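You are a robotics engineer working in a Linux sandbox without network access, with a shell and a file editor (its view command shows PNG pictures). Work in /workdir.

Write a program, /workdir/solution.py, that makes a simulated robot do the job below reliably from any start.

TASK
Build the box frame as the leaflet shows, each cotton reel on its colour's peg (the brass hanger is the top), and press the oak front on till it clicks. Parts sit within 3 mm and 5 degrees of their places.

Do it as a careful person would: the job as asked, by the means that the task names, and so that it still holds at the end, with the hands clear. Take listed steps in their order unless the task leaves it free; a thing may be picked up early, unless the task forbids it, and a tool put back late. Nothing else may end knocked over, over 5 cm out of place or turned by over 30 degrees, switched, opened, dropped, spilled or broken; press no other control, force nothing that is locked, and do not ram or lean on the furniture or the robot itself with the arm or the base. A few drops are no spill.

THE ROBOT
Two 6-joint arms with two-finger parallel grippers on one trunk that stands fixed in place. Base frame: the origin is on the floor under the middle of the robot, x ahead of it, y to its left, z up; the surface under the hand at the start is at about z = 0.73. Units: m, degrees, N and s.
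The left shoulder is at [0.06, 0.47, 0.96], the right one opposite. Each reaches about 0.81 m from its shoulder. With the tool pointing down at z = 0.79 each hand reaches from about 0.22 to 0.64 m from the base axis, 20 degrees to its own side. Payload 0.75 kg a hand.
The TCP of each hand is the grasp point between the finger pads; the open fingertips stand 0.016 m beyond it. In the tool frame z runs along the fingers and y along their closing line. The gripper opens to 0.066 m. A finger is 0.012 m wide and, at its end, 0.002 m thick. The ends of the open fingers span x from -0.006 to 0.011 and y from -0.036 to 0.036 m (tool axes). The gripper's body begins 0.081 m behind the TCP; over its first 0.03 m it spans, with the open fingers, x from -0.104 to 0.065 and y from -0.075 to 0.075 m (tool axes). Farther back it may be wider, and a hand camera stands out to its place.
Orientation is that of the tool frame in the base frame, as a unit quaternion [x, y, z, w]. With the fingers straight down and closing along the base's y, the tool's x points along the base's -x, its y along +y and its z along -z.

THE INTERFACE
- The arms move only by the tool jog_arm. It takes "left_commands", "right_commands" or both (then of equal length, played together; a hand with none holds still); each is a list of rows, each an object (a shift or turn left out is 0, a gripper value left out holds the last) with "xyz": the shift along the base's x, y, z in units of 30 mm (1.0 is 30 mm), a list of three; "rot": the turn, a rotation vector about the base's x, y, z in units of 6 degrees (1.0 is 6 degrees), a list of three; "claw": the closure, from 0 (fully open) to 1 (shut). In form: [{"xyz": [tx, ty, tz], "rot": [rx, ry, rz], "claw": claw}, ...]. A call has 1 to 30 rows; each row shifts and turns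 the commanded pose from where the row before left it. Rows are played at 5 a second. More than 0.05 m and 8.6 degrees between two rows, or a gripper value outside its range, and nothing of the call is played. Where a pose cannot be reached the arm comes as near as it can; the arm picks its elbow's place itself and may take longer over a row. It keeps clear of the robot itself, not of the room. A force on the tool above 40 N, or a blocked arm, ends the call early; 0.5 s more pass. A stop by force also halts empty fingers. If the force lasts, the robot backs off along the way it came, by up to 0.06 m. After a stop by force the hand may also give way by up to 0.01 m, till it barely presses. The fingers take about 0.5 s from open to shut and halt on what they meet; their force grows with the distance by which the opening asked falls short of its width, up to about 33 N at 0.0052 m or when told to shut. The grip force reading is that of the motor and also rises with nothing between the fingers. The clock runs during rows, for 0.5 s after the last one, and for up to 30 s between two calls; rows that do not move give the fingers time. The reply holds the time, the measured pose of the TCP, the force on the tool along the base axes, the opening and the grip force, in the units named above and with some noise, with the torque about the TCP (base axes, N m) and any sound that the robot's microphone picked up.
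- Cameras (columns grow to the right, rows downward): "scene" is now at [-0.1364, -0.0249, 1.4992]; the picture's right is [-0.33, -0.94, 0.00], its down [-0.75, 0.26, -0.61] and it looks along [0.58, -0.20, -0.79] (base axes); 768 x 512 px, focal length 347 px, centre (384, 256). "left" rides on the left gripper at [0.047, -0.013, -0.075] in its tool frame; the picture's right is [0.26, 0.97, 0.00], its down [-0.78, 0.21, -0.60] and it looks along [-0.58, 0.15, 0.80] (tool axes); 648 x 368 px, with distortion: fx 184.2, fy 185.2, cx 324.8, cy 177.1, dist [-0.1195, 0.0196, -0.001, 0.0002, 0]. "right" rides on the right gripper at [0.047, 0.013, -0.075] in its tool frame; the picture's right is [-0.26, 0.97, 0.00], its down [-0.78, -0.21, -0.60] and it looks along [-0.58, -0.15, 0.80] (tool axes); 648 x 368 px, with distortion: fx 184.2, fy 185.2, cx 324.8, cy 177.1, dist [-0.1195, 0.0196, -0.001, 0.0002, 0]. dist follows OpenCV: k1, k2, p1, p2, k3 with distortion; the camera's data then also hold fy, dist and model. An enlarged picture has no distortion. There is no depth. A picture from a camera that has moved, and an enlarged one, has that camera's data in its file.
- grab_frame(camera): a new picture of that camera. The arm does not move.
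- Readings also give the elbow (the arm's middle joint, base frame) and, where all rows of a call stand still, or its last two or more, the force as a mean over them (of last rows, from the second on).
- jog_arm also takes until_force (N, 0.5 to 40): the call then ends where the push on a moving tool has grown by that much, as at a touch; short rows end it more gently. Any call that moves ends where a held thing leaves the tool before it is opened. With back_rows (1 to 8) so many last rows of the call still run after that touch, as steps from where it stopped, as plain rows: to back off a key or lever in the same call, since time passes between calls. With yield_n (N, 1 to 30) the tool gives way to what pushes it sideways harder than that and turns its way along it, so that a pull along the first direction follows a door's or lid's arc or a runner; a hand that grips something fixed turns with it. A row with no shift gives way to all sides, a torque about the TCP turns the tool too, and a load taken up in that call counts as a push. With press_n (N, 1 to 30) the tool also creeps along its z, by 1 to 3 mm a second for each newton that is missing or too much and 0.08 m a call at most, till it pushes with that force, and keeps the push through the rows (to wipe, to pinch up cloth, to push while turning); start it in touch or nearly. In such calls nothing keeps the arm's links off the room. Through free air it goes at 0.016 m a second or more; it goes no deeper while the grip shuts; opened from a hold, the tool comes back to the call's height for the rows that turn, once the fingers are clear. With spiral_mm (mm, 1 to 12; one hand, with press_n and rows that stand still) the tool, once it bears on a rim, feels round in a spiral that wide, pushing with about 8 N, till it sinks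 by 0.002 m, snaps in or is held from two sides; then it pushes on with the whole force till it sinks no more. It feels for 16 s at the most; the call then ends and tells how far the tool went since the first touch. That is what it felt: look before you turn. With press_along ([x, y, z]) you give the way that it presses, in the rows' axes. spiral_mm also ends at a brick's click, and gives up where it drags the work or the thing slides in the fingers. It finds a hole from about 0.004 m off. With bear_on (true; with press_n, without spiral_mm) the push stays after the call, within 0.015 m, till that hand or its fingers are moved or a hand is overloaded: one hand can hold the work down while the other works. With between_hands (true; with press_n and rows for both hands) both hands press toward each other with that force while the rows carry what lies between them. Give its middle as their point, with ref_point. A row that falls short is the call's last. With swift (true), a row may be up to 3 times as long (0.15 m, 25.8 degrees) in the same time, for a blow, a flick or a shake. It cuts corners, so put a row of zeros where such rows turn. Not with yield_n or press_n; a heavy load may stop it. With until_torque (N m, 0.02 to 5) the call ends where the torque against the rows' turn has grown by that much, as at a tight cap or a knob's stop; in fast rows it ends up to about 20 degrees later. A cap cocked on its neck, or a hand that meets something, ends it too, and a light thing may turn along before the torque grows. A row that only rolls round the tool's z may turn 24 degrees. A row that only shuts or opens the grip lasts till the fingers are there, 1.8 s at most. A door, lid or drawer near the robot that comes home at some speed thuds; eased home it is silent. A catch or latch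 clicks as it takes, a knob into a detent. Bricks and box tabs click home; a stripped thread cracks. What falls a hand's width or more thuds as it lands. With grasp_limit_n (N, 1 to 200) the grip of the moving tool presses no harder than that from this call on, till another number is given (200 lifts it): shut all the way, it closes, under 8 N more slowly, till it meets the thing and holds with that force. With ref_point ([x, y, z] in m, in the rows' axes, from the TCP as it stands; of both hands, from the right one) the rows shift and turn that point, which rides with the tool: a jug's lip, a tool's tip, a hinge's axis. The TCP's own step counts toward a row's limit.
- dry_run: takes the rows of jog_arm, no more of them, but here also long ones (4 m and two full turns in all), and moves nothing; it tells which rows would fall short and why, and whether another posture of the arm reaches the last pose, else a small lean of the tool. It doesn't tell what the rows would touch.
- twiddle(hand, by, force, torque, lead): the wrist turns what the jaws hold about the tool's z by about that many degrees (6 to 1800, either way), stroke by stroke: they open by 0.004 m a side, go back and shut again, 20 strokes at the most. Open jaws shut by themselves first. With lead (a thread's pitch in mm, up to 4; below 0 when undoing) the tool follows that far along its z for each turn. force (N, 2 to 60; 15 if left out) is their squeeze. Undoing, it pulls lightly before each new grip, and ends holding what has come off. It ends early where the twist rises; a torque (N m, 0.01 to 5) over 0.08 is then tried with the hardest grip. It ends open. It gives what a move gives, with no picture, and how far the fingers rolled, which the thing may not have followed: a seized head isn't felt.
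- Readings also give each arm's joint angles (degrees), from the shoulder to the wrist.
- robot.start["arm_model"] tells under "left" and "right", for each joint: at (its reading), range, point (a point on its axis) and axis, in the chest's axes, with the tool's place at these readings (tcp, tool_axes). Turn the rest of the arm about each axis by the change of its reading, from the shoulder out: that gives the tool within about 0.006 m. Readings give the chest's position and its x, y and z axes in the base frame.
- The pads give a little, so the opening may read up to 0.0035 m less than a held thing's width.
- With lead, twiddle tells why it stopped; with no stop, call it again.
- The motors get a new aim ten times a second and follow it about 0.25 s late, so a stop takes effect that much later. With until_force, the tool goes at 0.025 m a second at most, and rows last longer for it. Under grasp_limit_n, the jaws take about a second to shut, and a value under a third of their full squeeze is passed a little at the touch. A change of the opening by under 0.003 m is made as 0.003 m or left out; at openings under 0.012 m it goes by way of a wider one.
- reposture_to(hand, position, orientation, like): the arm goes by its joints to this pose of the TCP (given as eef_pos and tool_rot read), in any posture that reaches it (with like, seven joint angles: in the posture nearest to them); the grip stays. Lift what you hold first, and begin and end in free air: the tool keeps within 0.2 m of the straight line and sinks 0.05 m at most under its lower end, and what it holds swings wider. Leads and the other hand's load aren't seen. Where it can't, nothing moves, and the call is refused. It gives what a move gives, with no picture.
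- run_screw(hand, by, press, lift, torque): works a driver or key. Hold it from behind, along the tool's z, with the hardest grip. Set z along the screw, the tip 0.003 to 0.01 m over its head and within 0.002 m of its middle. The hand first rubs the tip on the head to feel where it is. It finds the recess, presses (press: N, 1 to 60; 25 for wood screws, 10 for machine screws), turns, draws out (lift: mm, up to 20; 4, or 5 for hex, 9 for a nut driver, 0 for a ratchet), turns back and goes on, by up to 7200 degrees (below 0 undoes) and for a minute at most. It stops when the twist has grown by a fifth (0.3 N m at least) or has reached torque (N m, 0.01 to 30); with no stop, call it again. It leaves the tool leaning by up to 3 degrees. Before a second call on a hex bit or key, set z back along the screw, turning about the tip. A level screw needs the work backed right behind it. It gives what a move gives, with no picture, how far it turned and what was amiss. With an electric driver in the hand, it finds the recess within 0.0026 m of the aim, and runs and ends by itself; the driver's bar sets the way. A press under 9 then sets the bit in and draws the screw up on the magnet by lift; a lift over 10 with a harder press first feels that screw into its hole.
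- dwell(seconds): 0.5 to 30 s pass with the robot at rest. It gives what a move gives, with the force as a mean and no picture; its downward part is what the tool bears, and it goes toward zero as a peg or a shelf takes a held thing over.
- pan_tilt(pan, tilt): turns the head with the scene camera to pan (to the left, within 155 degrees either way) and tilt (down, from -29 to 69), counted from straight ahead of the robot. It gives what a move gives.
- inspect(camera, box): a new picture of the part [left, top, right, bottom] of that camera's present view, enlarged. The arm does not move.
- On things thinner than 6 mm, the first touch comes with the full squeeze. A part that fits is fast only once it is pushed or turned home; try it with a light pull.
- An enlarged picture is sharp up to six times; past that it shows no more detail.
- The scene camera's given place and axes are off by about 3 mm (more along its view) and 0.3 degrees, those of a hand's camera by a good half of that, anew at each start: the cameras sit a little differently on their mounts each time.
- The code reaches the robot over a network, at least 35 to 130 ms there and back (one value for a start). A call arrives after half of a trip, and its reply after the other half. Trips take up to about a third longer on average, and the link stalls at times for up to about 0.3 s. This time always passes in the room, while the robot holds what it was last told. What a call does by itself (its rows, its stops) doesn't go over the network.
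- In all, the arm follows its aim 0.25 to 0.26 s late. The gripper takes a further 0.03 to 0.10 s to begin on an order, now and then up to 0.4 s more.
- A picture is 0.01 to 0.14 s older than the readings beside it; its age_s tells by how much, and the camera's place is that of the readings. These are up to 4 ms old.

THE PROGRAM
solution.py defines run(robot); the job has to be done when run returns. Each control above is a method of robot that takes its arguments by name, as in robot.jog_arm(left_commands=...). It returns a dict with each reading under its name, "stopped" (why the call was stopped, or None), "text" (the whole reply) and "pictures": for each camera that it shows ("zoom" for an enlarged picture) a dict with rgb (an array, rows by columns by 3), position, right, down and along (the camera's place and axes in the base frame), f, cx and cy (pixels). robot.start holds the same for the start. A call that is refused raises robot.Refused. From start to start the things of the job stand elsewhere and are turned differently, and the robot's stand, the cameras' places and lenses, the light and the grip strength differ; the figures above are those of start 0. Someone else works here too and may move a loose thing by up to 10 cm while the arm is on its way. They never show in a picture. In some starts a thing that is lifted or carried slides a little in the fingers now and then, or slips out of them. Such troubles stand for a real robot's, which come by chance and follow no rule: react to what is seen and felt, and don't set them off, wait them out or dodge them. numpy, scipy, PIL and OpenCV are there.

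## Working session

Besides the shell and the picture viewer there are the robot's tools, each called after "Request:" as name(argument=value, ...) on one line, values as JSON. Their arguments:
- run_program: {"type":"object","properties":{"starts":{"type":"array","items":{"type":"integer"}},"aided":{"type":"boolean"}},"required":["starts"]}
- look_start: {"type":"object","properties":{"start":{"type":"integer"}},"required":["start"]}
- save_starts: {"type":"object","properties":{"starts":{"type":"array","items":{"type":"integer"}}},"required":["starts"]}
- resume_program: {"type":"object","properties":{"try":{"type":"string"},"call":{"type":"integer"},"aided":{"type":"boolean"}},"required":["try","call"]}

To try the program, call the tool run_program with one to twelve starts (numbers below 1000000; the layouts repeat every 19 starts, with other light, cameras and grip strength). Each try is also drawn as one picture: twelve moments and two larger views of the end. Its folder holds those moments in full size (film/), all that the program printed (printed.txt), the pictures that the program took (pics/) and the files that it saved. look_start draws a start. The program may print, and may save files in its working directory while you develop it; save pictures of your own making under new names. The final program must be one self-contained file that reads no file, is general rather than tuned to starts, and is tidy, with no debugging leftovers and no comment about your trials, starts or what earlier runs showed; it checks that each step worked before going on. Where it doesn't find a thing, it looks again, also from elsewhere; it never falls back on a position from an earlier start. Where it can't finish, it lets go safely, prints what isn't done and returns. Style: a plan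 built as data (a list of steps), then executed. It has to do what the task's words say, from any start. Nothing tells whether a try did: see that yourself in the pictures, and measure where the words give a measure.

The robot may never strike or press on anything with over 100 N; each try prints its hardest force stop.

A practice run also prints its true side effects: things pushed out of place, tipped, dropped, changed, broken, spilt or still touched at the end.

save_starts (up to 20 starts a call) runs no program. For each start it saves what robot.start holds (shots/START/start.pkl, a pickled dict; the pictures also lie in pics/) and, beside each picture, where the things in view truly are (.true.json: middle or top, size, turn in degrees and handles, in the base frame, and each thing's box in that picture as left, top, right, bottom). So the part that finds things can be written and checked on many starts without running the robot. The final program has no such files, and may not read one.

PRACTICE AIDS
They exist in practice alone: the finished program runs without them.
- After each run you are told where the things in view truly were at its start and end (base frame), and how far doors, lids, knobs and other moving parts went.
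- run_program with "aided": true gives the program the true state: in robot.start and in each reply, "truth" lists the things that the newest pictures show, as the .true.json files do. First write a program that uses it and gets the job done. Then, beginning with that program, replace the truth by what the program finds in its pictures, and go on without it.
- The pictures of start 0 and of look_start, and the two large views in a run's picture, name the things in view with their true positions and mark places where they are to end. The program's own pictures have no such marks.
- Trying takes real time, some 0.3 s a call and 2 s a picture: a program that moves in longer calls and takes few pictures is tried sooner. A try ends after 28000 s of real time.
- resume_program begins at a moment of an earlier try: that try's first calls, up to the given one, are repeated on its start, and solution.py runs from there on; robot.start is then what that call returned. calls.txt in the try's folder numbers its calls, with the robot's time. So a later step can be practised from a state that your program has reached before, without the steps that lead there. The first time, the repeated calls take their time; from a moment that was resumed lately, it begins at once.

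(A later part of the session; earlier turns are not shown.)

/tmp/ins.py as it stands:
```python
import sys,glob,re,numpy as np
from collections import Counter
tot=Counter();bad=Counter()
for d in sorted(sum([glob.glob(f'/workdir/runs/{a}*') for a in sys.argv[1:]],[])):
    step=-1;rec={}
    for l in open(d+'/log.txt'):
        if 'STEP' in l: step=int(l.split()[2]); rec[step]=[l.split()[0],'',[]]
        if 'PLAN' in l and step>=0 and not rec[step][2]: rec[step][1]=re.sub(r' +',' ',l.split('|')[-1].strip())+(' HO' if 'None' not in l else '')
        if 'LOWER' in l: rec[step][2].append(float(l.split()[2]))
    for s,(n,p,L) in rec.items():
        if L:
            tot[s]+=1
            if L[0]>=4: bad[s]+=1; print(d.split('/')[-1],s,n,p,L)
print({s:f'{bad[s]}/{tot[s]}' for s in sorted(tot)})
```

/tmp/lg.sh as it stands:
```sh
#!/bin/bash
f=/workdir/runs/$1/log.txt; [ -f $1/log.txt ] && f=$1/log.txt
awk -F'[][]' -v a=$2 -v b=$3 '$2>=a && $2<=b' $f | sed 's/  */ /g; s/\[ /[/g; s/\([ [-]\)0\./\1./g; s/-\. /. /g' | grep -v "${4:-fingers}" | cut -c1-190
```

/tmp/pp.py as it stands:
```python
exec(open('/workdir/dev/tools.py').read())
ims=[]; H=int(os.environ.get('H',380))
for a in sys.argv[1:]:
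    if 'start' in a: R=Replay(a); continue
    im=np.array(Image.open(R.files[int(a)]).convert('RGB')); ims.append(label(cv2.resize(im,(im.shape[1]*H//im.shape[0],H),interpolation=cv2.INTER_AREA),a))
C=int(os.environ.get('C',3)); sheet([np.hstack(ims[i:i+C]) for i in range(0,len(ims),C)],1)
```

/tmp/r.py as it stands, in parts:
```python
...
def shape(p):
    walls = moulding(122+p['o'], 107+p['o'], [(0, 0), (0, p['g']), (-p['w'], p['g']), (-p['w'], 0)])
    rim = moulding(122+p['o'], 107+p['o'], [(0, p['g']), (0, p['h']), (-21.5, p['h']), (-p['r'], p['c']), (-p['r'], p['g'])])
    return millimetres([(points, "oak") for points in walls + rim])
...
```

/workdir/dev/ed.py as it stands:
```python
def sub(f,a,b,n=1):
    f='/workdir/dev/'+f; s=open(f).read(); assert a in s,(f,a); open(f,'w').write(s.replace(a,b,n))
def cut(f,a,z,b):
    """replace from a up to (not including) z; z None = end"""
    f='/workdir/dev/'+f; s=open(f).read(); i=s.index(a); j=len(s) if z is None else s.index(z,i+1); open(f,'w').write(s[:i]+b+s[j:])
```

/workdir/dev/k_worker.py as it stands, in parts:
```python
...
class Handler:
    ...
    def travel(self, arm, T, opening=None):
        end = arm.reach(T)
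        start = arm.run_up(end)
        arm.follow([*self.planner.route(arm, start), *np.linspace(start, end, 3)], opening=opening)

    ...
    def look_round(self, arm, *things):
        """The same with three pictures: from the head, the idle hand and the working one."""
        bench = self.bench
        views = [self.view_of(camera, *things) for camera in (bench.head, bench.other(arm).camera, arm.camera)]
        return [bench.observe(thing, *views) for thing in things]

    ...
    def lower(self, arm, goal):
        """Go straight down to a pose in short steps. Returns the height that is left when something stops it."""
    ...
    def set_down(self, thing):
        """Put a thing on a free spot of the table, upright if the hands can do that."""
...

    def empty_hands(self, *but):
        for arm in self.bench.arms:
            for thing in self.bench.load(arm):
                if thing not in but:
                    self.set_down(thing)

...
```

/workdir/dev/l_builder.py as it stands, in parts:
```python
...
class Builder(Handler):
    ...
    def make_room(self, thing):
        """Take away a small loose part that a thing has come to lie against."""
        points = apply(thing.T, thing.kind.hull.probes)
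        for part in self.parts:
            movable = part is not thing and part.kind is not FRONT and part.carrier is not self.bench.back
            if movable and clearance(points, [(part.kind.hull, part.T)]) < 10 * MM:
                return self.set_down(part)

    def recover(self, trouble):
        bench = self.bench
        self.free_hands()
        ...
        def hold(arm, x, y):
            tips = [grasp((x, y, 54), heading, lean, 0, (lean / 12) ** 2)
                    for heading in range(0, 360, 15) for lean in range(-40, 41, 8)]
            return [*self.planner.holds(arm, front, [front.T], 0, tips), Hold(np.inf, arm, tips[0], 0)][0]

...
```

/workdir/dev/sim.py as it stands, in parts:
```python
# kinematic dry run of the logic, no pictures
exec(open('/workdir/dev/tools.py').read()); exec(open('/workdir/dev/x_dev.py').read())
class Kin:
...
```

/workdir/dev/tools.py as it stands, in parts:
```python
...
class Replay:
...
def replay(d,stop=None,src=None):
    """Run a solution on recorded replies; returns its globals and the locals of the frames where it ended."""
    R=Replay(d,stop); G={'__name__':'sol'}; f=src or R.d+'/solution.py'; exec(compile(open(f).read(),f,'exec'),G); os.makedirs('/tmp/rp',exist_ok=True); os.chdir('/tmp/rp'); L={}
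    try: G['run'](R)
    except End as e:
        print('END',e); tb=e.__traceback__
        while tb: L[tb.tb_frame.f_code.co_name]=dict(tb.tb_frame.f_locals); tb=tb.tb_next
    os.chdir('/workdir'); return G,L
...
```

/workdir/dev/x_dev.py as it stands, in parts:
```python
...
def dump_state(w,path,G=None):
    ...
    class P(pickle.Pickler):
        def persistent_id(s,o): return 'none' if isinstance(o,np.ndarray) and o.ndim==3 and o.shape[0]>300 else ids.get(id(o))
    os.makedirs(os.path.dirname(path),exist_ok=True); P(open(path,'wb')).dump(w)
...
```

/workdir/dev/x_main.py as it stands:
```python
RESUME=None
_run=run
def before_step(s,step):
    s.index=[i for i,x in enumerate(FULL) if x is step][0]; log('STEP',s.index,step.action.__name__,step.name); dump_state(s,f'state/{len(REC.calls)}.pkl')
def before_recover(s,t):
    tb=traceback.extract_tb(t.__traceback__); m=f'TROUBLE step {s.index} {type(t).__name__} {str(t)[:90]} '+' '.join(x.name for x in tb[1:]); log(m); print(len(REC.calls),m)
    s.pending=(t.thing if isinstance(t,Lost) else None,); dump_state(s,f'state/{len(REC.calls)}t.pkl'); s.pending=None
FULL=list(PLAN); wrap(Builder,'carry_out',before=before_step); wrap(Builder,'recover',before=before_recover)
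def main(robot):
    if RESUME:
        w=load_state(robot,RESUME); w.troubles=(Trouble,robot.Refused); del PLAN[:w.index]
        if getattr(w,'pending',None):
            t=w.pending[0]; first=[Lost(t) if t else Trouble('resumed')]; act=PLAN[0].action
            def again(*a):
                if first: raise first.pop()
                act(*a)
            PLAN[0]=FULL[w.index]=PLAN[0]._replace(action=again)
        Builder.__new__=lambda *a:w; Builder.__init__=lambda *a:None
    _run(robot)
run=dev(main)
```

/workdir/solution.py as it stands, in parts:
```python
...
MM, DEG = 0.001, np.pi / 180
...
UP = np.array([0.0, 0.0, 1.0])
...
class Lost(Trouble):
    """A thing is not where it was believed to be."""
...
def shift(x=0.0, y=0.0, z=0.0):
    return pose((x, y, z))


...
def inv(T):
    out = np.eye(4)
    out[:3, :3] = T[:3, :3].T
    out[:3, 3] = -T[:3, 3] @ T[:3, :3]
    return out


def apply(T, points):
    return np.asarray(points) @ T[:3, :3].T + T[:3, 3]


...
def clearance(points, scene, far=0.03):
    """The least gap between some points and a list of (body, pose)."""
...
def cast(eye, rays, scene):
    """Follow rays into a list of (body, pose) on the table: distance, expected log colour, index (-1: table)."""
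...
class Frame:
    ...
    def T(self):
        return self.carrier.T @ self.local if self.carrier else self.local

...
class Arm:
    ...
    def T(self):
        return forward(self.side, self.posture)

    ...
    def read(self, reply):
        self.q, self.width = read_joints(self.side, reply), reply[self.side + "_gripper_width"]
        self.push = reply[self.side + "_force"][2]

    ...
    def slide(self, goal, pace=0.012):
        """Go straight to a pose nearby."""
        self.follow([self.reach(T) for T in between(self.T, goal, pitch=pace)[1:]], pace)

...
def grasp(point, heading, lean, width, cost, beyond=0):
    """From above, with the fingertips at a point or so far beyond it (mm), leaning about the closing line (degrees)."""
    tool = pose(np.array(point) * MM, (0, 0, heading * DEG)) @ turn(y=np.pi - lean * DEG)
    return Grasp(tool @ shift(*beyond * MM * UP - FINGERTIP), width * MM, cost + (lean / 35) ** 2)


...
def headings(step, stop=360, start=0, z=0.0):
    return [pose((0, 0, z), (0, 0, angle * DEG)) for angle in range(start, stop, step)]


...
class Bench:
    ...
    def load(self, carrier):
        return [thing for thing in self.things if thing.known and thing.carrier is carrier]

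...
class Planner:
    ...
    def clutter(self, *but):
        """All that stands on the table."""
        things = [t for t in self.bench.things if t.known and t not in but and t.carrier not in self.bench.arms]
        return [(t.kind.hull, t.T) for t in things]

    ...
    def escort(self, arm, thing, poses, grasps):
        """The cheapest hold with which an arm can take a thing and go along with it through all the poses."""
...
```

Request:
run_program(starts=[20,22,27,31,34], aided=true)

```text
start 20: the program ran to its end; ended at 968 s after 552 calls; force stops 0; side effects: none; picture: runs/042_start20/film.png
truly, at the start (base frame, m): box frame back middle [0.447, -0.05, 0.749], turned -89.0 degrees; long lining strip middle [0.582, 0.135, 0.757], turned -12.0 degrees; long lining strip middle [0.59, 0.17, 0.757], turned -12.0 degrees; short lining strip middle [0.597, 0.205, 0.757], turned -12.0 degrees; short lining strip middle [0.605, 0.24, 0.757], turned -12.0 degrees; long divider middle [0.612, 0.275, 0.752], turned -12.0 degrees; long divider middle [0.62, 0.31, 0.752], turned -12.0 degrees; short divider middle [0.628, 0.346, 0.752], turned -12.0 degrees; short divider middle [0.635, 0.381, 0.752], turned -12.0 degrees; red cotton reel middle [0.394, -0.506, 0.744], turned -55.0 degrees; orange cotton reel middle [0.404, -0.385, 0.744], turned -86.0 degrees; yellow cotton reel middle [0.489, -0.228, 0.744], turned -99.0 degrees; green cotton reel middle [0.413, -0.446, 0.744], turned -94.0 degrees; blue cotton reel middle [0.37, -0.215, 0.744], turned -85.0 degrees; purple cotton reel middle [0.409, -0.262, 0.744], turned 156.0 degrees; pink cotton reel middle [0.358, -0.261, 0.744], turned -102.0 degrees
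truly, at the end (base frame, m): box frame back middle [0.447, -0.05, 0.749], turned -89.0 degrees; long lining strip middle [0.516, -0.049, 0.761], turned -89.0 degrees; long lining strip middle [0.348, -0.051, 0.761], turned -89.0 degrees; short lining strip middle [0.431, 0.049, 0.761], turned 1.0 degrees; short lining strip middle [0.433, -0.184, 0.74], turned -179.0 degrees; long divider middle [0.401, -0.352, 0.746], turned -90.0 degrees; long divider middle [0.62, 0.311, 0.752], turned -12.0 degrees; short divider middle [0.628, 0.346, 0.752], turned -12.0 degrees; short divider middle [0.636, 0.381, 0.752], turned -12.0 degrees; red cotton reel middle [0.486, 0.016, 0.764], turned 79.0 degrees; orange cotton reel middle [0.487, -0.049, 0.764], turned 170.0 degrees; yellow cotton reel middle [0.488, -0.114, 0.764], turned 82.0 degrees; green cotton reel middle [0.431, 0.015, 0.764], turned 12.0 degrees; blue cotton reel middle [0.432, -0.05, 0.764], turned 155.0 degrees; purple cotton reel middle [0.433, -0.115, 0.764], turned 125.0 degrees; pink cotton reel middle [0.376, 0.014, 0.764], turned 64.0 degrees
455 KNOCK 16 right lining
504 TROUBLE step 16 Lost the right lining is not where it was fit mount audit
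530 TROUBLE step 16 Crowded the fingers cannot get at the right lining fit mount fetch g transfer
537 TROUBLE step 16 Crowded the fingers cannot get at the right lining fit mount fetch g transfer
540 TROUBLE step 16 Crowded the fingers cannot get at the right lining fit mount fetch g transfer
543 TROUBLE step 16 Crowded the fingers cannot get at the right lining fit mount fetch g transfer
546 TROUBLE step 16 Crowded the fingers cannot get at the right lining fit mount fetch g transfer
549 TROUBLE step 16 Crowded the fingers cannot get at the right lining fit mount fetch g transfer
Stopped: the fingers cannot get at the right lining. Not done: fit the upper long divider, fit the lower long divider, fit the left short divider, fit the right short divider, line up the oak front, draw on the oak front, press the oak front, check the oak front.
calls 552 real 938 cpu 276

start 22: the program ran to its end; ended at 1105 s after 655 calls; force stops 0; side effects: none; picture: runs/042_start22/film.png
truly, at the start (base frame, m): box frame back middle [0.524, -0.053, 0.749], turned -90.0 degrees; long lining strip middle [0.497, 0.144, 0.757], turned 20.0 degrees; long lining strip middle [0.485, 0.178, 0.757], turned 20.0 degrees; short lining strip middle [0.473, 0.211, 0.757], turned 20.0 degrees; short lining strip middle [0.461, 0.245, 0.757], turned 20.0 degrees; long divider middle [0.449, 0.279, 0.752], turned 20.0 degrees; long divider middle [0.436, 0.313, 0.752], turned 20.0 degrees; short divider middle [0.424, 0.347, 0.752], turned 20.0 degrees; short divider middle [0.412, 0.381, 0.752], turned 20.0 degrees; red cotton reel middle [0.337, -0.507, 0.744], turned -113.0 degrees; orange cotton reel middle [0.408, -0.385, 0.744], turned -90.0 degrees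; yellow cotton reel middle [0.331, -0.307, 0.744], turned -78.0 degrees; green cotton reel middle [0.4, -0.435, 0.744], turned -81.0 degrees; blue cotton reel middle [0.358, -0.161, 0.744], turned -144.0 degrees; purple cotton reel middle [0.401, -0.281, 0.744], turned -66.0 degrees; pink cotton reel middle [0.364, -0.368, 0.744], turned -89.0 degrees
truly, at the end (base frame, m): box frame back middle [0.424, -0.031, 0.749], turned -90.0 degrees; long lining strip middle [0.385, -0.475, 0.751], turned 59.0 degrees; long lining strip middle [0.325, -0.032, 0.761], turned 90.0 degrees; short lining strip middle [0.409, 0.068, 0.761], turned 0.0 degrees; short lining strip middle [0.409, -0.131, 0.761], turned -180.0 degrees; long divider middle [0.436, -0.031, 0.766], turned 90.0 degrees; long divider middle [0.382, -0.032, 0.766], turned 90.0 degrees; short divider middle [0.422, 0.351, 0.752], turned 20.0 degrees; short divider middle [0.41, 0.385, 0.752], turned 20.0 degrees; red cotton reel middle [0.464, 0.034, 0.764], turned 8.0 degrees; orange cotton reel middle [0.464, -0.032, 0.764], turned 113.0 degrees; yellow cotton reel middle [0.465, -0.096, 0.764], turned 158.0 degrees; green cotton reel middle [0.41, 0.033, 0.764], turned 8.0 degrees; blue cotton reel middle [0.409, -0.031, 0.764], turned -27.0 degrees; purple cotton reel middle [0.41, -0.096, 0.764], turned 113.0 degrees; pink cotton reel middle [0.355, 0.033, 0.764], turned -179.0 degrees
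137 TROUBLE step 3 Lost the orange reel is not where it was fit mount
630 KNOCK 18 top lining
Stopped: the right hand cannot reach that far. Not done: fit the left short divider, fit the right short divider, line up the oak front, draw on the oak front, press the oak front, check the oak front.
calls 655 real 1005 cpu 203

start 27: the program ran to its end; ended at 879 s after 529 calls; force stops 0; side effects: none; picture: runs/042_start27/film.png
truly, at the start (base frame, m): box frame back middle [0.492, -0.109, 0.749], turned -173.0 degrees; long lining strip middle [0.429, 0.105, 0.757], turned 16.0 degrees; long lining strip middle [0.419, 0.139, 0.757], turned 16.0 degrees; short lining strip middle [0.409, 0.174, 0.757], turned 16.0 degrees; short lining strip middle [0.399, 0.209, 0.757], turned 16.0 degrees; long divider middle [0.389, 0.243, 0.752], turned 16.0 degrees; long divider middle [0.379, 0.278, 0.752], turned 16.0 degrees; short divider middle [0.369, 0.312, 0.752], turned 16.0 degrees; short divider middle [0.359, 0.347, 0.752], turned 16.0 degrees; red cotton reel middle [0.354, -0.549, 0.744], turned 50.0 degrees; orange cotton reel middle [0.358, -0.424, 0.744], turned 165.0 degrees; yellow cotton reel middle [0.28, -0.35, 0.744], turned -95.0 degrees; green cotton reel middle [0.288, -0.518, 0.744], turned -112.0 degrees; blue cotton reel middle [0.299, -0.231, 0.744], turned -121.0 degrees; purple cotton reel middle [0.341, -0.285, 0.744], turned -77.0 degrees; pink cotton reel middle [0.304, -0.398, 0.744], turned -80.0 degrees
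truly, at the end (base frame, m): box frame back middle [0.421, -0.11, 0.749], turned -173.0 degrees; long lining strip middle [0.429, -0.179, 0.761], turned 6.0 degrees; long lining strip middle [0.41, -0.012, 0.761], turned -173.0 degrees; short lining strip middle [0.333, -0.551, 0.751], turned 120.0 degrees; short lining strip middle [0.321, -0.107, 0.761], turned 97.0 degrees; long divider middle [0.422, -0.122, 0.766], turned 7.0 degrees; long divider middle [0.379, 0.278, 0.752], turned 16.0 degrees; short divider middle [0.368, 0.312, 0.752], turned 16.0 degrees; short divider middle [0.358, 0.347, 0.752], turned 16.0 degrees; red cotton reel middle [0.489, -0.143, 0.764], turned -46.0 degrees; orange cotton reel middle [0.426, -0.15, 0.764], turned 133.0 degrees; yellow cotton reel middle [0.361, -0.158, 0.764], turned -104.0 degrees; green cotton reel middle [0.484, -0.088, 0.764], turned 105.0 degrees; blue cotton reel middle [0.419, -0.096, 0.764], turned 101.0 degrees; purple cotton reel middle [0.355, -0.103, 0.764], turned 166.0 degrees; pink cotton reel middle [0.478, -0.034, 0.764], turned -150.0 degrees
506 KNOCK 17 left lining
Stopped: the right hand cannot reach that far. Not done: fit the lower long divider, fit the left short divider, fit the right short divider, line up the oak front, draw on the oak front, press the oak front, check the oak front.
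calls 529 real 791 cpu 142

start 31: the program ran to its end; ended at 859 s after 531 calls; force stops 0; side effects: none; picture: runs/042_start31/film.png
truly, at the start (base frame, m): box frame back middle [0.482, -0.075, 0.749], turned -172.0 degrees; long lining strip middle [0.514, 0.12, 0.757], turned -10.0 degrees; long lining strip middle [0.52, 0.155, 0.757], turned -10.0 degrees; short lining strip middle [0.526, 0.191, 0.757], turned -10.0 degrees; short lining strip middle [0.532, 0.226, 0.757], turned -10.0 degrees; long divider middle [0.538, 0.262, 0.752], turned -10.0 degrees; long divider middle [0.545, 0.297, 0.752], turned -10.0 degrees; short divider middle [0.551, 0.333, 0.752], turned -10.0 degrees; short divider middle [0.557, 0.368, 0.752], turned -10.0 degrees; red cotton reel middle [0.334, -0.512, 0.744], turned -99.0 degrees; orange cotton reel middle [0.398, -0.39, 0.744], turned -76.0 degrees; yellow cotton reel middle [0.337, -0.296, 0.744], turned -86.0 degrees; green cotton reel middle [0.379, -0.474, 0.744], turned -93.0 degrees; blue cotton reel middle [0.363, -0.242, 0.744], turned -93.0 degrees; purple cotton reel middle [0.416, -0.249, 0.744], turned -90.0 degrees; pink cotton reel middle [0.342, -0.352, 0.744], turned -88.0 degrees
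truly, at the end (base frame, m): box frame back middle [0.418, -0.096, 0.749], turned -172.0 degrees; long lining strip middle [0.427, -0.164, 0.761], turned 8.0 degrees; long lining strip middle [0.404, 0.002, 0.761], turned 8.0 degrees; short lining strip middle [0.345, -0.354, 0.751], turned 90.0 degrees; short lining strip middle [0.318, -0.094, 0.761], turned -82.0 degrees; long divider middle [0.421, -0.108, 0.766], turned 8.0 degrees; long divider middle [0.545, 0.298, 0.752], turned -10.0 degrees; short divider middle [0.551, 0.333, 0.752], turned -10.0 degrees; short divider middle [0.557, 0.369, 0.752], turned -10.0 degrees; red cotton reel middle [0.488, -0.126, 0.764], turned -179.0 degrees; orange cotton reel middle [0.424, -0.135, 0.764], turned -75.0 degrees; yellow cotton reel middle [0.359, -0.145, 0.764], turned -75.0 degrees; green cotton reel middle [0.48, -0.072, 0.764], turned 34.0 degrees; blue cotton reel middle [0.416, -0.081, 0.764], turned 75.0 degrees; purple cotton reel middle [0.352, -0.089, 0.764], turned -15.0 degrees; pink cotton reel middle [0.473, -0.019, 0.764], turned 0.0 degrees
509 KNOCK 17 left lining
Stopped: the right hand cannot reach that far. Not done: fit the lower long divider, fit the left short divider, fit the right short divider, line up the oak front, draw on the oak front, press the oak front, check the oak front.
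calls 531 real 787 cpu 137

start 34: the program ran to its end; ended at 1413 s after 773 calls; force stops 0; side effects: none; picture: runs/042_start34/film.png
truly, at the start (base frame, m): box frame back middle [0.445, -0.079, 0.749], turned -94.0 degrees; long lining strip middle [0.327, 0.118, 0.757], turned -6.0 degrees; long lining strip middle [0.331, 0.154, 0.757], turned -6.0 degrees; short lining strip middle [0.334, 0.189, 0.757], turned -6.0 degrees; short lining strip middle [0.338, 0.225, 0.757], turned -6.0 degrees; long divider middle [0.341, 0.261, 0.752], turned -6.0 degrees; long divider middle [0.345, 0.297, 0.752], turned -6.0 degrees; short divider middle [0.349, 0.333, 0.752], turned -6.0 degrees; short divider middle [0.352, 0.368, 0.752], turned -6.0 degrees; red cotton reel middle [0.256, -0.462, 0.744], turned -82.0 degrees; orange cotton reel middle [0.311, -0.377, 0.744], turned -90.0 degrees; yellow cotton reel middle [0.241, -0.287, 0.744], turned -96.0 degrees; green cotton reel middle [0.301, -0.42, 0.744], turned -84.0 degrees; blue cotton reel middle [0.242, -0.172, 0.744], turned -83.0 degrees; purple cotton reel middle [0.294, -0.253, 0.744], turned -78.0 degrees; pink cotton reel middle [0.262, -0.367, 0.744], turned -96.0 degrees
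truly, at the end (base frame, m): box frame back middle [0.445, -0.075, 0.749], turned -93.0 degrees; long lining strip middle [0.557, -0.082, 0.74], turned 84.0 degrees; long lining strip middle [0.347, -0.07, 0.761], turned 87.0 degrees; short lining strip middle [0.243, -0.473, 0.751], turned 90.0 degrees; short lining strip middle [0.248, -0.273, 0.751], turned -90.0 degrees; long divider middle [0.261, -0.031, 0.732], turned 90.0 degrees; long divider middle [0.466, -0.555, 0.746], turned 0.0 degrees; short divider middle [0.285, -0.514, 0.746], turned -90.0 degrees; short divider middle [0.352, 0.369, 0.752], turned -6.0 degrees; red cotton reel middle [0.489, -0.013, 0.764], turned 106.0 degrees; orange cotton reel middle [0.486, -0.078, 0.764], turned -33.0 degrees; yellow cotton reel middle [0.482, -0.142, 0.764], turned -84.0 degrees; green cotton reel middle [0.434, -0.01, 0.764], turned -160.0 degrees; blue cotton reel middle [0.431, -0.075, 0.764], turned 110.0 degrees; purple cotton reel middle [0.427, -0.14, 0.764], turned -78.0 degrees; pink cotton reel middle [0.38, -0.007, 0.764], turned 81.0 degrees
481 TROUBLE step 16 Trouble the left arm was stopped: stopped in row 8 (left hand): the held thing left the tool; the  fit mount insert travel follow advance send
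559 KNOCK 18 top lining
611 TROUBLE step 18 Lost the top lining is not where it was fit mount audit
750 TROUBLE step 18 Lost the oak front is not where it was fit mount fetch take seize approach glance
758 TROUBLE step 18 Crowded the fingers cannot get at the top lining fit mount fetch g transfer
761 TROUBLE step 18 Crowded the fingers cannot get at the top lining fit mount fetch g transfer
764 TROUBLE step 18 Crowded the fingers cannot get at the top lining fit mount fetch g transfer
767 TROUBLE step 18 Crowded the fingers cannot get at the top lining fit mount fetch g transfer
770 TROUBLE step 18 Crowded the fingers cannot get at the top lining fit mount fetch g transfer
Stopped: the fingers cannot get at the top lining. Not done: fit the left short divider, fit the right short divider, line up the oak front, draw on the oak front, press the oak front, check the oak front.
calls 773 real 1355 cpu 377
```

```bash
cd /workdir && cp /tmp/sol_039.py solution.py; python /tmp/ins.py 042 | cut -c1-200; /tmp/lg.sh 042_start22 66 125 "fingers\|obs back" | grep -v "obs [^o]" | sed 's/|.*\[/ [/' | cut -c1-150; /tmp/lg.sh 042_start34 465 500 "fingers\|obs" | cut -c1-250;  /tmp/lg.sh 042_start34 750 758 "fingers" | grep front | cut -c1-250
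```

```text
042_start22 2 [30] right c0.9 tip[-0. -3.2 -1.8] lean-40 cam90 [16.6, 0.6]
042_start22 3 [67] right c0.4 tip[ 1.4 -1.4 -2.6] lean-24 cam135 [7.5, 17.8, 19.0, 16.6, 0.1, 2.0]
042_start22 4 [179] right c0.0 tip[-1.2 0.7 -2.8] lean-16 cam-30 [4.8, 0.7]
{2: '1/5', 3: '1/5', 4: '1/5', 5: '0/5', 6: '0/5', 7: '0/5', 8: '0/5', 9: '0/5', 10: '0/5', 12: '0/5', 13: '0/5', 14: '0/5', 15: '0/5', 16: '0/5', 17: '0/2', 18: '0/1'}
[67] MISFIT confirm red reel .4 [. -.2 .3 -.3 . . ]
[67] STEP 3 fit orange reel
[67] PLAN orange reel right c1.3 tip[1.4 -1.4 -2.6] lean-24 cam135  [1.4 -1.4 -2.6] lean-24 cam135
[69] obs orange reel None s.91n10- [. . . . . .]
[69] obs oak front True s.90n274 [. . . . . -.]
[70] obs orange reel True r.86n61 [-.2 .3 . . . . ]
[71] settled [.1 1.1 -.4 .3 -.1 .1]
[72] obs orange reel True r.82n67 [-.1 .2 . . . -.1]
[74] settled [.2 -.1 .2 -.2 -.1 . ]
[77] grip right .0 .0248
[82] obs orange reel True s.00n0- l.00n0- r.73n61 [-.8 .7 .7 -.3 1.1 -.4]
[83] settled [.2 .5 2.2 -.3 -.1 .2]
[86] obs orange reel True s.00n0- l.00n0- r.73n64 [.1 -.1 . -.1 -.1 . ]
[89] settled [. .2 .6 .1 .1 -.1]
[92] LOWER 7.5 [.9 .6 7.5 .1 -.1 . ] [-15.5, -12.6, 12.8]
[95] settled [.2 -.5 -.6 .1 -.2 .1]
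[98] obs orange reel True s.00n0- l.00n0- r.80n69 [-.3 .3 .3 2.5 2.4 .1]
[101] settled [. .1 -1. -.2 . -.1]
[103] LOWER 17.8 [1.5 1.5 17.8 .3 -.5 . ] [-5.3, -4.0, 10.4]
[106] settled [.1 1.2 -1.5 -.2 . .2]
[109] obs orange reel True s.00n0- l.00n0- r.82n70 [-.3 .3 .2 3.9 3.6 .2]
[115] settled [2.1 -.3 .7 . -.1 -.1]
[117] LOWER 19.0 [2.8 1.3 19. .5 -.6 -.1] [-3.4, -2.7, 9.8]
[118] settled [1. . 5.4 -.1 .1 .1]
[121] obs orange reel True s.00n0- l.00n0- r.74n59 [-.1 .1 -.1 .8 .8 . ]
[124] settled [-.1 .5 -.1 -.1 . .2]
[466] MISFIT confirm right lining .7 [.5 .2 . . .1 -.1]
[469] STEP 16 fit upper long divider
[469] PLAN upper long divider left c0.7 tip[60. . -2.] lean20 cam180 | None | left c1.2 tip[60. . -2.] lean20 cam180
[474] settled [.1 -.2 -1.9 -.1 .2 -.1]
[476] settled [.4 -.1 .3 .2 .1 . ]
[479] grip left .0 .0038
[481] > stopped in row 8 (left hand): the held thing left the tool; the commanded pose is now the measured one
[481] TROUBLE step 16 Trouble the left arm was stopped: stopped in row 8 (left hand): the held thing left the tool; the fit mount insert travel follow advance send
[482] grip left .0 .0
[483] grip left 10.0 .0101
[486] grip left 66.0 .066
[487] grip right 66.0 .0658
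[490] FALLEN upper long divider True [411.9 234. 758.6 -1.7 -7.9 179.6] [([.41, .228, .758], -1.0, 8)]
[490] PLAN upper long divider left c0.1 tip[-60. . -2.] lean20 cam-0 | None | left c1.2 tip[-60. . -2.] lean20 cam-0
[494] settled [1. -.2 3.1 -.3 -.4 .2]
[495] settled [.9 -.1 3.1 -.2 -.4 .1]
[499] grip left .0 .0038
[750] obs oak front False s.00n2-|s.02n7- [. . . . . .]
[750] TROUBLE step 18 Lost the oak front is not where it was fit mount fetch take seize approach glance
[758] obs oak front True s.96n430 [.1 .2 . . . . ]
[758] FIND oak front True [511.5 -318. 730. . . 90. ]
```

```bash
cd /workdir && python - <<'E'
exec(open('/workdir/dev/ed.py').read())
sub('k_worker.py','''    def empty_hands(self''','''    def draw_clear(self, thing):
        """Put the fingertips on a thing that lies too close to another to be taken, and draw it away."""
        bench, scene, points = self.bench, self.planner.clutter(thing), apply(thing.T, thing.kind.hull.probes)
        ways = [0.035 * T[:3, 0] for T in headings(15) if T[0, 0] > -0.1 or points[:, 0].min() > bench.brink + 0.02]
        way = max(ways, key=lambda way: sum(clearance(points + share * way, scene) for share in (0.3, 1)))
        above = thing.T[:3, 3] + 0.1 * UP
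        top = (above - cast(above, -UP[None], [(thing.kind.hull, thing.T)])[0] * UP) / MM
        tips = [grasp(top, heading, lean, 0, 0) for heading in range(0, 360, 30) for lean in (-25, 0, 25)]
        tips = [g._replace(tool=inv(thing.T) @ g.tool) for g in tips]
        holds = [self.planner.escort(arm, thing, [shift(*way) @ thing.T], tips) for arm in bench.arms
                 if not bench.load(arm)]
        _, arm, g, _ = min(holds, key=lambda hold: hold.cost)
        if g:
            self.travel(arm, shift(z=0.04) @ thing.T @ g.tool, 0)
            self.look_round(arm, thing)
            arm.slide(shift(z=0.012) @ thing.T @ g.tool, 0.006)
            self.lower(arm, shift(z=-MM) @ thing.T @ g.tool)
            arm.slide(shift(*way - 4 * MM * UP) @ arm.T, 0.004)
            arm.slide(shift(z=0.06) @ arm.T, 0.007)
            thing.local = shift(*way) @ thing.local

    def empty_hands(self''')
sub('l_builder.py','''        """Take away a small loose part that a thing has come to lie against."""
''','''        """Take away a small loose part that a thing has come to lie against, or else draw the thing clear."""
''')
sub('l_builder.py','''                return self.set_down(part)
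''','''                return self.set_down(part)
        if not thing.carrier:
            self.draw_clear(thing)
''')
sub('x_main.py',"first=[Lost(t) if t","first=[(Crowded if 'CR' in globals() else Lost)(t) if t")
E
cat dev/build.py dev/bundle.py; cat > /tmp/mk.sh <<'E'
#!/bin/bash
# usage: mk.sh RUN STATE [extra code]
cd /workdir; python dev/build.py x_dev.py x_main.py; echo "RESUME='/workdir/runs/$1/state/$2.pkl'; $3" >> solution.py
E
chmod +x /tmp/mk.sh; /tmp/mk.sh 042_start20 530t CR=1
```

```text
#!/usr/bin/env python3
import sys,glob
fs=sorted(glob.glob('/workdir/dev/[a-w]_*.py'))+['/workdir/dev/'+f for f in sys.argv[1:]]
s=''.join(open(f).read() for f in fs); compile(s,'solution.py','exec'); open('/workdir/solution.py','w').write(s); print(len(s.splitlines()),'lines')
def bundle(shape,p0,obs,rounds=4,prior=3.):
    """obs: list of [view, T, others, extra parts]; shape(p)->parts"""
    names=list(p0); p=np.array([p0[n] for n in names],float); P=lambda p:shape(dict(zip(names,p)))
    for it in range(rounds):
        base=P(p); C=np.vstack([x for x,_ in base]); D=np.array([(np.vstack([x for x,_ in P(p+e*.01)])-C)/.01 for e in np.eye(len(p))]); H=np.eye(len(p))/prior**2; g=np.zeros(len(p)); bodies={}; ms=[]
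        for o in obs:
            v,T,others,key,extra=o
            if key not in bodies: bodies[key]=Body(base+extra,2*MM)
            B=bodies[key]; e=Edges(v,B,T,others,7,2500)
            if len(e.at)<60: continue
            off,st=e.nearest(5 if it<2 else 3); DD=np.concatenate([D,np.zeros((len(p),len(B.corners)-len(C),3))],1); a,b=B.ends[e.ids].T; dP=DD[:,a]+B.shares[e.ids]*(DD[:,b]-DD[:,a])
            Jp=np.einsum('pnk,nk->np',dP@T[:3,:3].T,e.slopes[:,:3]); Jv=e.slopes@loose(2,.5); w=e.weight*st/(1+(off/(2 if it<2 else 1))**2)
            A=np.linalg.inv(Jv.T@(Jv*w[:,None])+np.eye(6)); X=Jp.T@(Jv*w[:,None]); H+=Jp.T@(Jp*w[:,None])-X@A@X.T; gv=Jv.T@(w*off); g+=Jp.T@(w*off)-X@A@gv; ms.append((o,A,gv,X,(e.weight@((st>0)&(abs(off)<1)))/e.weight.sum()))
        d=np.linalg.solve(H,g); p+=d
        for o,A,gv,X,_ in ms: o[1]=nudged(o[1],loose(2,.5)@A@(gv-X.T@d))
        print(it,len(ms),round(np.mean([m[4] for m in ms]),3),' '.join(f'{n}={x:.2f}({s:.2f})' for n,x,s in zip(names,p,np.sqrt(np.diag(np.linalg.inv(H))))),flush=True)
    return dict(zip(names,p))
KINDS={s.name:s.kind for s in PLAN}; KINDS.update(back=BACK,rack=RACK,leaflet=LEAFLET)
def scene_of(things,arms,skip):
    out=[(KINDS[n].body,T) for n,(T,c) in things.items() if n in KINDS and n not in skip]
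    for s,(q,wd) in arms.items():
        F=joint_frames(s,q); out+=[(hand_body(round(wd/MM)),F[-1]),(LINK,F[2]),(LINK,F[1])]
    return out+[(TRUNK,np.eye(4))]
2236 lines
```

Request:
resume_program(try="042_start20", call=530, aided=true)

```text
start 20: the program ran to its end; ended at 854 s after 0 calls; force stops 0; side effects: none; picture: runs/043_start20/film.png
truly, at the start (base frame, m): box frame back middle [0.447, -0.05, 0.749], turned -89.0 degrees; long lining strip middle [0.582, 0.135, 0.757], turned -12.0 degrees; long lining strip middle [0.59, 0.17, 0.757], turned -12.0 degrees; short lining strip middle [0.597, 0.205, 0.757], turned -12.0 degrees; short lining strip middle [0.605, 0.24, 0.757], turned -12.0 degrees; long divider middle [0.612, 0.275, 0.752], turned -12.0 degrees; long divider middle [0.62, 0.31, 0.752], turned -12.0 degrees; short divider middle [0.628, 0.346, 0.752], turned -12.0 degrees; short divider middle [0.635, 0.381, 0.752], turned -12.0 degrees; red cotton reel middle [0.394, -0.506, 0.744], turned -55.0 degrees; orange cotton reel middle [0.404, -0.385, 0.744], turned -86.0 degrees; yellow cotton reel middle [0.489, -0.228, 0.744], turned -99.0 degrees; green cotton reel middle [0.413, -0.446, 0.744], turned -94.0 degrees; blue cotton reel middle [0.37, -0.215, 0.744], turned -85.0 degrees; purple cotton reel middle [0.409, -0.262, 0.744], turned 156.0 degrees; pink cotton reel middle [0.358, -0.261, 0.744], turned -102.0 degrees
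truly, at the end (base frame, m): box frame back middle [0.447, -0.05, 0.749], turned -89.0 degrees; long lining strip middle [0.516, -0.049, 0.761], turned -89.0 degrees; long lining strip middle [0.348, -0.051, 0.761], turned -89.0 degrees; short lining strip middle [0.431, 0.049, 0.761], turned 1.0 degrees; short lining strip middle [0.433, -0.184, 0.74], turned -179.0 degrees; long divider middle [0.401, -0.352, 0.746], turned -90.0 degrees; long divider middle [0.62, 0.311, 0.752], turned -12.0 degrees; short divider middle [0.628, 0.346, 0.752], turned -12.0 degrees; short divider middle [0.636, 0.381, 0.752], turned -12.0 degrees; red cotton reel middle [0.486, 0.016, 0.764], turned 79.0 degrees; orange cotton reel middle [0.487, -0.049, 0.764], turned 170.0 degrees; yellow cotton reel middle [0.488, -0.114, 0.764], turned 82.0 degrees; green cotton reel middle [0.431, 0.015, 0.764], turned 12.0 degrees; blue cotton reel middle [0.432, -0.05, 0.764], turned 155.0 degrees; purple cotton reel middle [0.433, -0.115, 0.764], turned 125.0 degrees; pink cotton reel middle [0.376, 0.014, 0.764], turned 64.0 degrees
EXC PicklingError Can't pickle <function Builder.fit at 0x7f0829ba3ba0>: import of module '<run_path>' failed main:2235 run:2119 g:2179 before_step:2220 dump_state:2209
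calls 0 real 0 cpu 1
```

```bash
cd /workdir && python - <<'E'
exec(open('/workdir/dev/ed.py').read())
sub('x_dev.py',"o.shape[0]>300 else ids.get(id(o))","o.shape[0]>300 else 'S:'+o.name if isinstance(o,G['Step']) else ids.get(id(o))")
E
/tmp/mk.sh 042_start20 530t CR=1; python - <<'E'
exec(open('/workdir/dev/tools.py').read())
replay('040_start126',1,'/workdir/solution.py')
E
```

```text
2236 lines
0 TROUBLE step 16 Crowded the fingers cannot get at the right lining again
calls 1 real 0 cpu 2
END call 2 jog_arm
```

Request:
resume_program(try="042_start20", call=530, aided=true)

```text
start 20: the program ran to its end; ended at 1698 s after 472 calls; force stops 0; side effects: none; picture: runs/044_start20/film.png
truly, at the start (base frame, m): box frame back middle [0.447, -0.05, 0.749], turned -89.0 degrees; long lining strip middle [0.582, 0.135, 0.757], turned -12.0 degrees; long lining strip middle [0.59, 0.17, 0.757], turned -12.0 degrees; short lining strip middle [0.597, 0.205, 0.757], turned -12.0 degrees; short lining strip middle [0.605, 0.24, 0.757], turned -12.0 degrees; long divider middle [0.612, 0.275, 0.752], turned -12.0 degrees; long divider middle [0.62, 0.31, 0.752], turned -12.0 degrees; short divider middle [0.628, 0.346, 0.752], turned -12.0 degrees; short divider middle [0.635, 0.381, 0.752], turned -12.0 degrees; red cotton reel middle [0.394, -0.506, 0.744], turned -55.0 degrees; orange cotton reel middle [0.404, -0.385, 0.744], turned -86.0 degrees; yellow cotton reel middle [0.489, -0.228, 0.744], turned -99.0 degrees; green cotton reel middle [0.413, -0.446, 0.744], turned -94.0 degrees; blue cotton reel middle [0.37, -0.215, 0.744], turned -85.0 degrees; purple cotton reel middle [0.409, -0.262, 0.744], turned 156.0 degrees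; pink cotton reel middle [0.358, -0.261, 0.744], turned -102.0 degrees
truly, at the end (base frame, m): box frame back middle [0.438, -0.166, 0.749], turned -89.0 degrees; long lining strip middle [0.507, -0.164, 0.761], turned -89.0 degrees; long lining strip middle [0.339, -0.167, 0.761], turned -89.0 degrees; short lining strip middle [0.421, -0.066, 0.761], turned 1.0 degrees; short lining strip middle [0.424, -0.265, 0.761], turned 1.0 degrees; long divider middle [0.45, -0.166, 0.766], turned 91.0 degrees; long divider middle [0.395, -0.166, 0.766], turned -89.0 degrees; short divider middle [0.422, -0.133, 0.766], turned 1.0 degrees; short divider middle [0.423, -0.198, 0.766], turned -179.0 degrees; red cotton reel middle [0.477, -0.1, 0.764], turned 79.0 degrees; orange cotton reel middle [0.478, -0.165, 0.764], turned 170.0 degrees; yellow cotton reel middle [0.479, -0.23, 0.764], turned 82.0 degrees; green cotton reel middle [0.422, -0.1, 0.764], turned 12.0 degrees; blue cotton reel middle [0.423, -0.165, 0.764], turned 155.0 degrees; purple cotton reel middle [0.424, -0.231, 0.764], turned 128.0 degrees; pink cotton reel middle [0.367, -0.101, 0.764], turned 64.0 degrees
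0 TROUBLE step 16 Crowded the fingers cannot get at the right lining again
17 TROUBLE step 16 Crowded the fingers cannot get at the right lining again fit mount fetch g transfer
70 TROUBLE step 16 Lost the right lining is not where it was again fit mount
The box frame is built, and its front has clicked home.
calls 472 real 996 cpu 263
```

```bash
cd /workdir && /tmp/lg.sh 044_start20 0 125 "fingers\|obs [^r]\|obs ra\|obs red\|settled" | sed 's/[0-9]|.*\[/ [/' | cut -c1-190; python - <<'E'
exec(open('/workdir/dev/tools.py').read())
R=Replay('044_start20')
last=None
for n,c in enumerate(R.calls[:130],1):
    t=[(x['centre'],x['yaw'],x['tilt']) for x in c[2].get('truth') or [] if x['name']=='short lining strip' and x['centre'][1]<0.03]
    if t and t!=last: print(n,t); last=t
E
H=330 C=4 python /tmp/pp.py 044_start20 $(python - <<'E'
exec(open('/workdir/dev/tools.py').read())
R=Replay('044_start20'); print(*[n for n,c in enumerate(R.calls[:45],1) if c[0]=='inspect' and c[1]['camera']!='left'][:8])
E
)
```

```text
[0] STEP 16 again upper long divider
[1] grip right 33.8 .0338
[7] obs right lining True s.85n115 l.93n62 r.92n110 [-.2 .4 .2 .9 . . ]
[10] LOWER 3.0 [. .8 3. -.1 -.3 . ] [-5.1, -4.8, 16.1]
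[14] grip right 66.0 .066
[17] FALLEN right lining True [451.7 -196.1 734.4 91.6 . 1.1] [([.454, -.197, .734], -179.0, 90)]
[21] obs right lining True s.98n69 l.00n80 r.90n75 [.1 -.1 .1 -1.2 . .1]
[25] LOWER 1.0 [2.3 1.2 1. .1 -.1 -.3] [-8.4, -5.7, 15.5]
[29] grip right 66.0 .0658
[32] FALLEN right lining True [429.6 -211.1 733.9 90. -.1 1.7] [([.431, -.212, .734], -178.0, 90)]
[32] PLAN right lining right c4.1 tip[. -2.1 . ] lean0 cam10 | (array([330., -90., 950.]), -140) | left c0.0 tip[60. . 3.] lean10 cam180
[36] obs right lining True r.95n112 [. . . .1 . . ]
[38] obs right lining True r.98n102 [. . . . . -.]
[41] grip right .0 .0408
[47] obs right lining True s.92n75 l.81n48 r.85n56 [-.1 .1 .1 -.4 -.1 .1]
[47] MISFIT hand_over right lining 5.1 [3. .5 -3.1 .5 -.5 .1]
[50] obs right lining True l.97n52 [. . . . . -.]
[52] obs right lining True l.89n62 [. . . . . .]
[55] grip left .0 .007
[56] grip right 60.8 .0608
[62] obs right lining True s.89n79 r.88n63 l.71n33 [. -.2 -.6 . -.1 .2]
[65] LOWER -.1 [-.9 -.1 -.1 .1 -.1 . ] [-3.4, 4.2, 9.6]
[66] grip left 26.8 .0268
[70] TROUBLE step 16 Lost the right lining is not where it was again fit mount
[71] grip left 36.8 .0368
[74] grip left 66.0 .0658
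[77] FALLEN right lining True [423. 250.3 751.2 -1. .1 150.2] [([.422, .249, .751], 150.0, 0)]
[77] PLAN right lining left c0.0 tip[-60. . 3.] lean20 cam-0 | (array([330., -90., 950.]), -100) | right c0.0 tip[15. . 3.] lean20 cam180
[80] obs right lining True l.90n57 [. .2 . .5 . . ]
[82] obs right lining True l.73n4 [. .1 . .2 . . ]
[85] grip left .0 .0068
[90] obs right lining True s.90n103 r.69n3- l.92n44 [. .3 -.1 .2 -.2 .2]
[90] MISFIT hand_over right lining 5.1 [.5 . -4.5 .3 .3 .3]
[92] obs right lining True r.83n69 [. . .1 . -.2 . ]
[94] obs right lining True r.81n74 [. . . . . .]
[96] grip right .0 .0068
[97] grip left 26.8 .0268
[103] obs right lining True s.82n89 l.81n64 r.77n55 [.1 .1 .5 . .1 . ]
[107] obs right lining True s.84n97 l.66n40 r.77n5 [. . .1 . .1 . ]
[119] LOWER -.6 [-.9 -.5 -.6 -.3 .2 -.2] [-6.0, -6.1, 8.2]
[120] grip right 20.8 .0208
[124] obs right lining True s.00n86 l.94n78 r.89n82 [-.8 -.5 -.3 . .1 . ]
[124] MISFIT confirm right lining 1.0 [-.8 -.5 . . .1 . ]
1 [([0.433, -0.184, 0.74], -179.0, 108)]
9 [([0.434, -0.185, 0.74], -179.0, 108)]
10 [([0.434, -0.184, 0.74], -179.0, 108)]
11 [([0.454, -0.197, 0.734], -179.0, 90)]
25 [([0.456, -0.196, 0.734], -178.0, 90)]
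26 [([0.434, -0.209, 0.734], -179.0, 90)]
27 [([0.431, -0.212, 0.734], -178.0, 90)]
41 [([0.431, -0.211, 0.734], -178.0, 90)]
42 [([0.432, -0.21, 0.791], -178.0, 90)]
43 [([0.338, -0.103, 0.97], 45.0, 49)]
44 [([0.33, -0.095, 0.949], 40.0, 46)]
47 [([0.33, -0.095, 0.948], 40.0, 46)]
55 [([0.33, -0.095, 0.948], 41.0, 46)]
56 [([0.33, -0.095, 0.949], 41.0, 46)]
57 [([0.33, -0.095, 0.949], 40.0, 46)]
87 [([0.33, -0.091, 0.947], -100.0, 0)]
96 [([0.329, -0.091, 0.945], -100.0, 0)]
97 [([0.329, -0.091, 0.944], -100.0, 0)]
100 [([0.435, -0.148, 0.826], 1.0, 1)]
104 [([0.432, -0.151, 0.807], 1.0, 0)]
108 [([0.433, -0.148, 0.809], 1.0, 1)]
109 [([0.435, -0.15, 0.808], 1.0, 0)]
110 [([0.434, -0.149, 0.81], 1.0, 0)]
111 [([0.435, -0.147, 0.806], 1.0, 0)]
112 [([0.432, -0.149, 0.807], 1.0, 0)]
113 [([0.434, -0.148, 0.81], 1.0, 0)]
114 [([0.432, -0.149, 0.799], 1.0, 0)]
115 [([0.432, -0.149, 0.79], 1.0, 0)]
116 [([0.432, -0.149, 0.783], 1.0, 0)]
117 [([0.432, -0.149, 0.773], 1.0, 0)]
118 [([0.432, -0.149, 0.765], 1.0, 0)]
119 [([0.433, -0.149, 0.761], 1.0, 0)]
```

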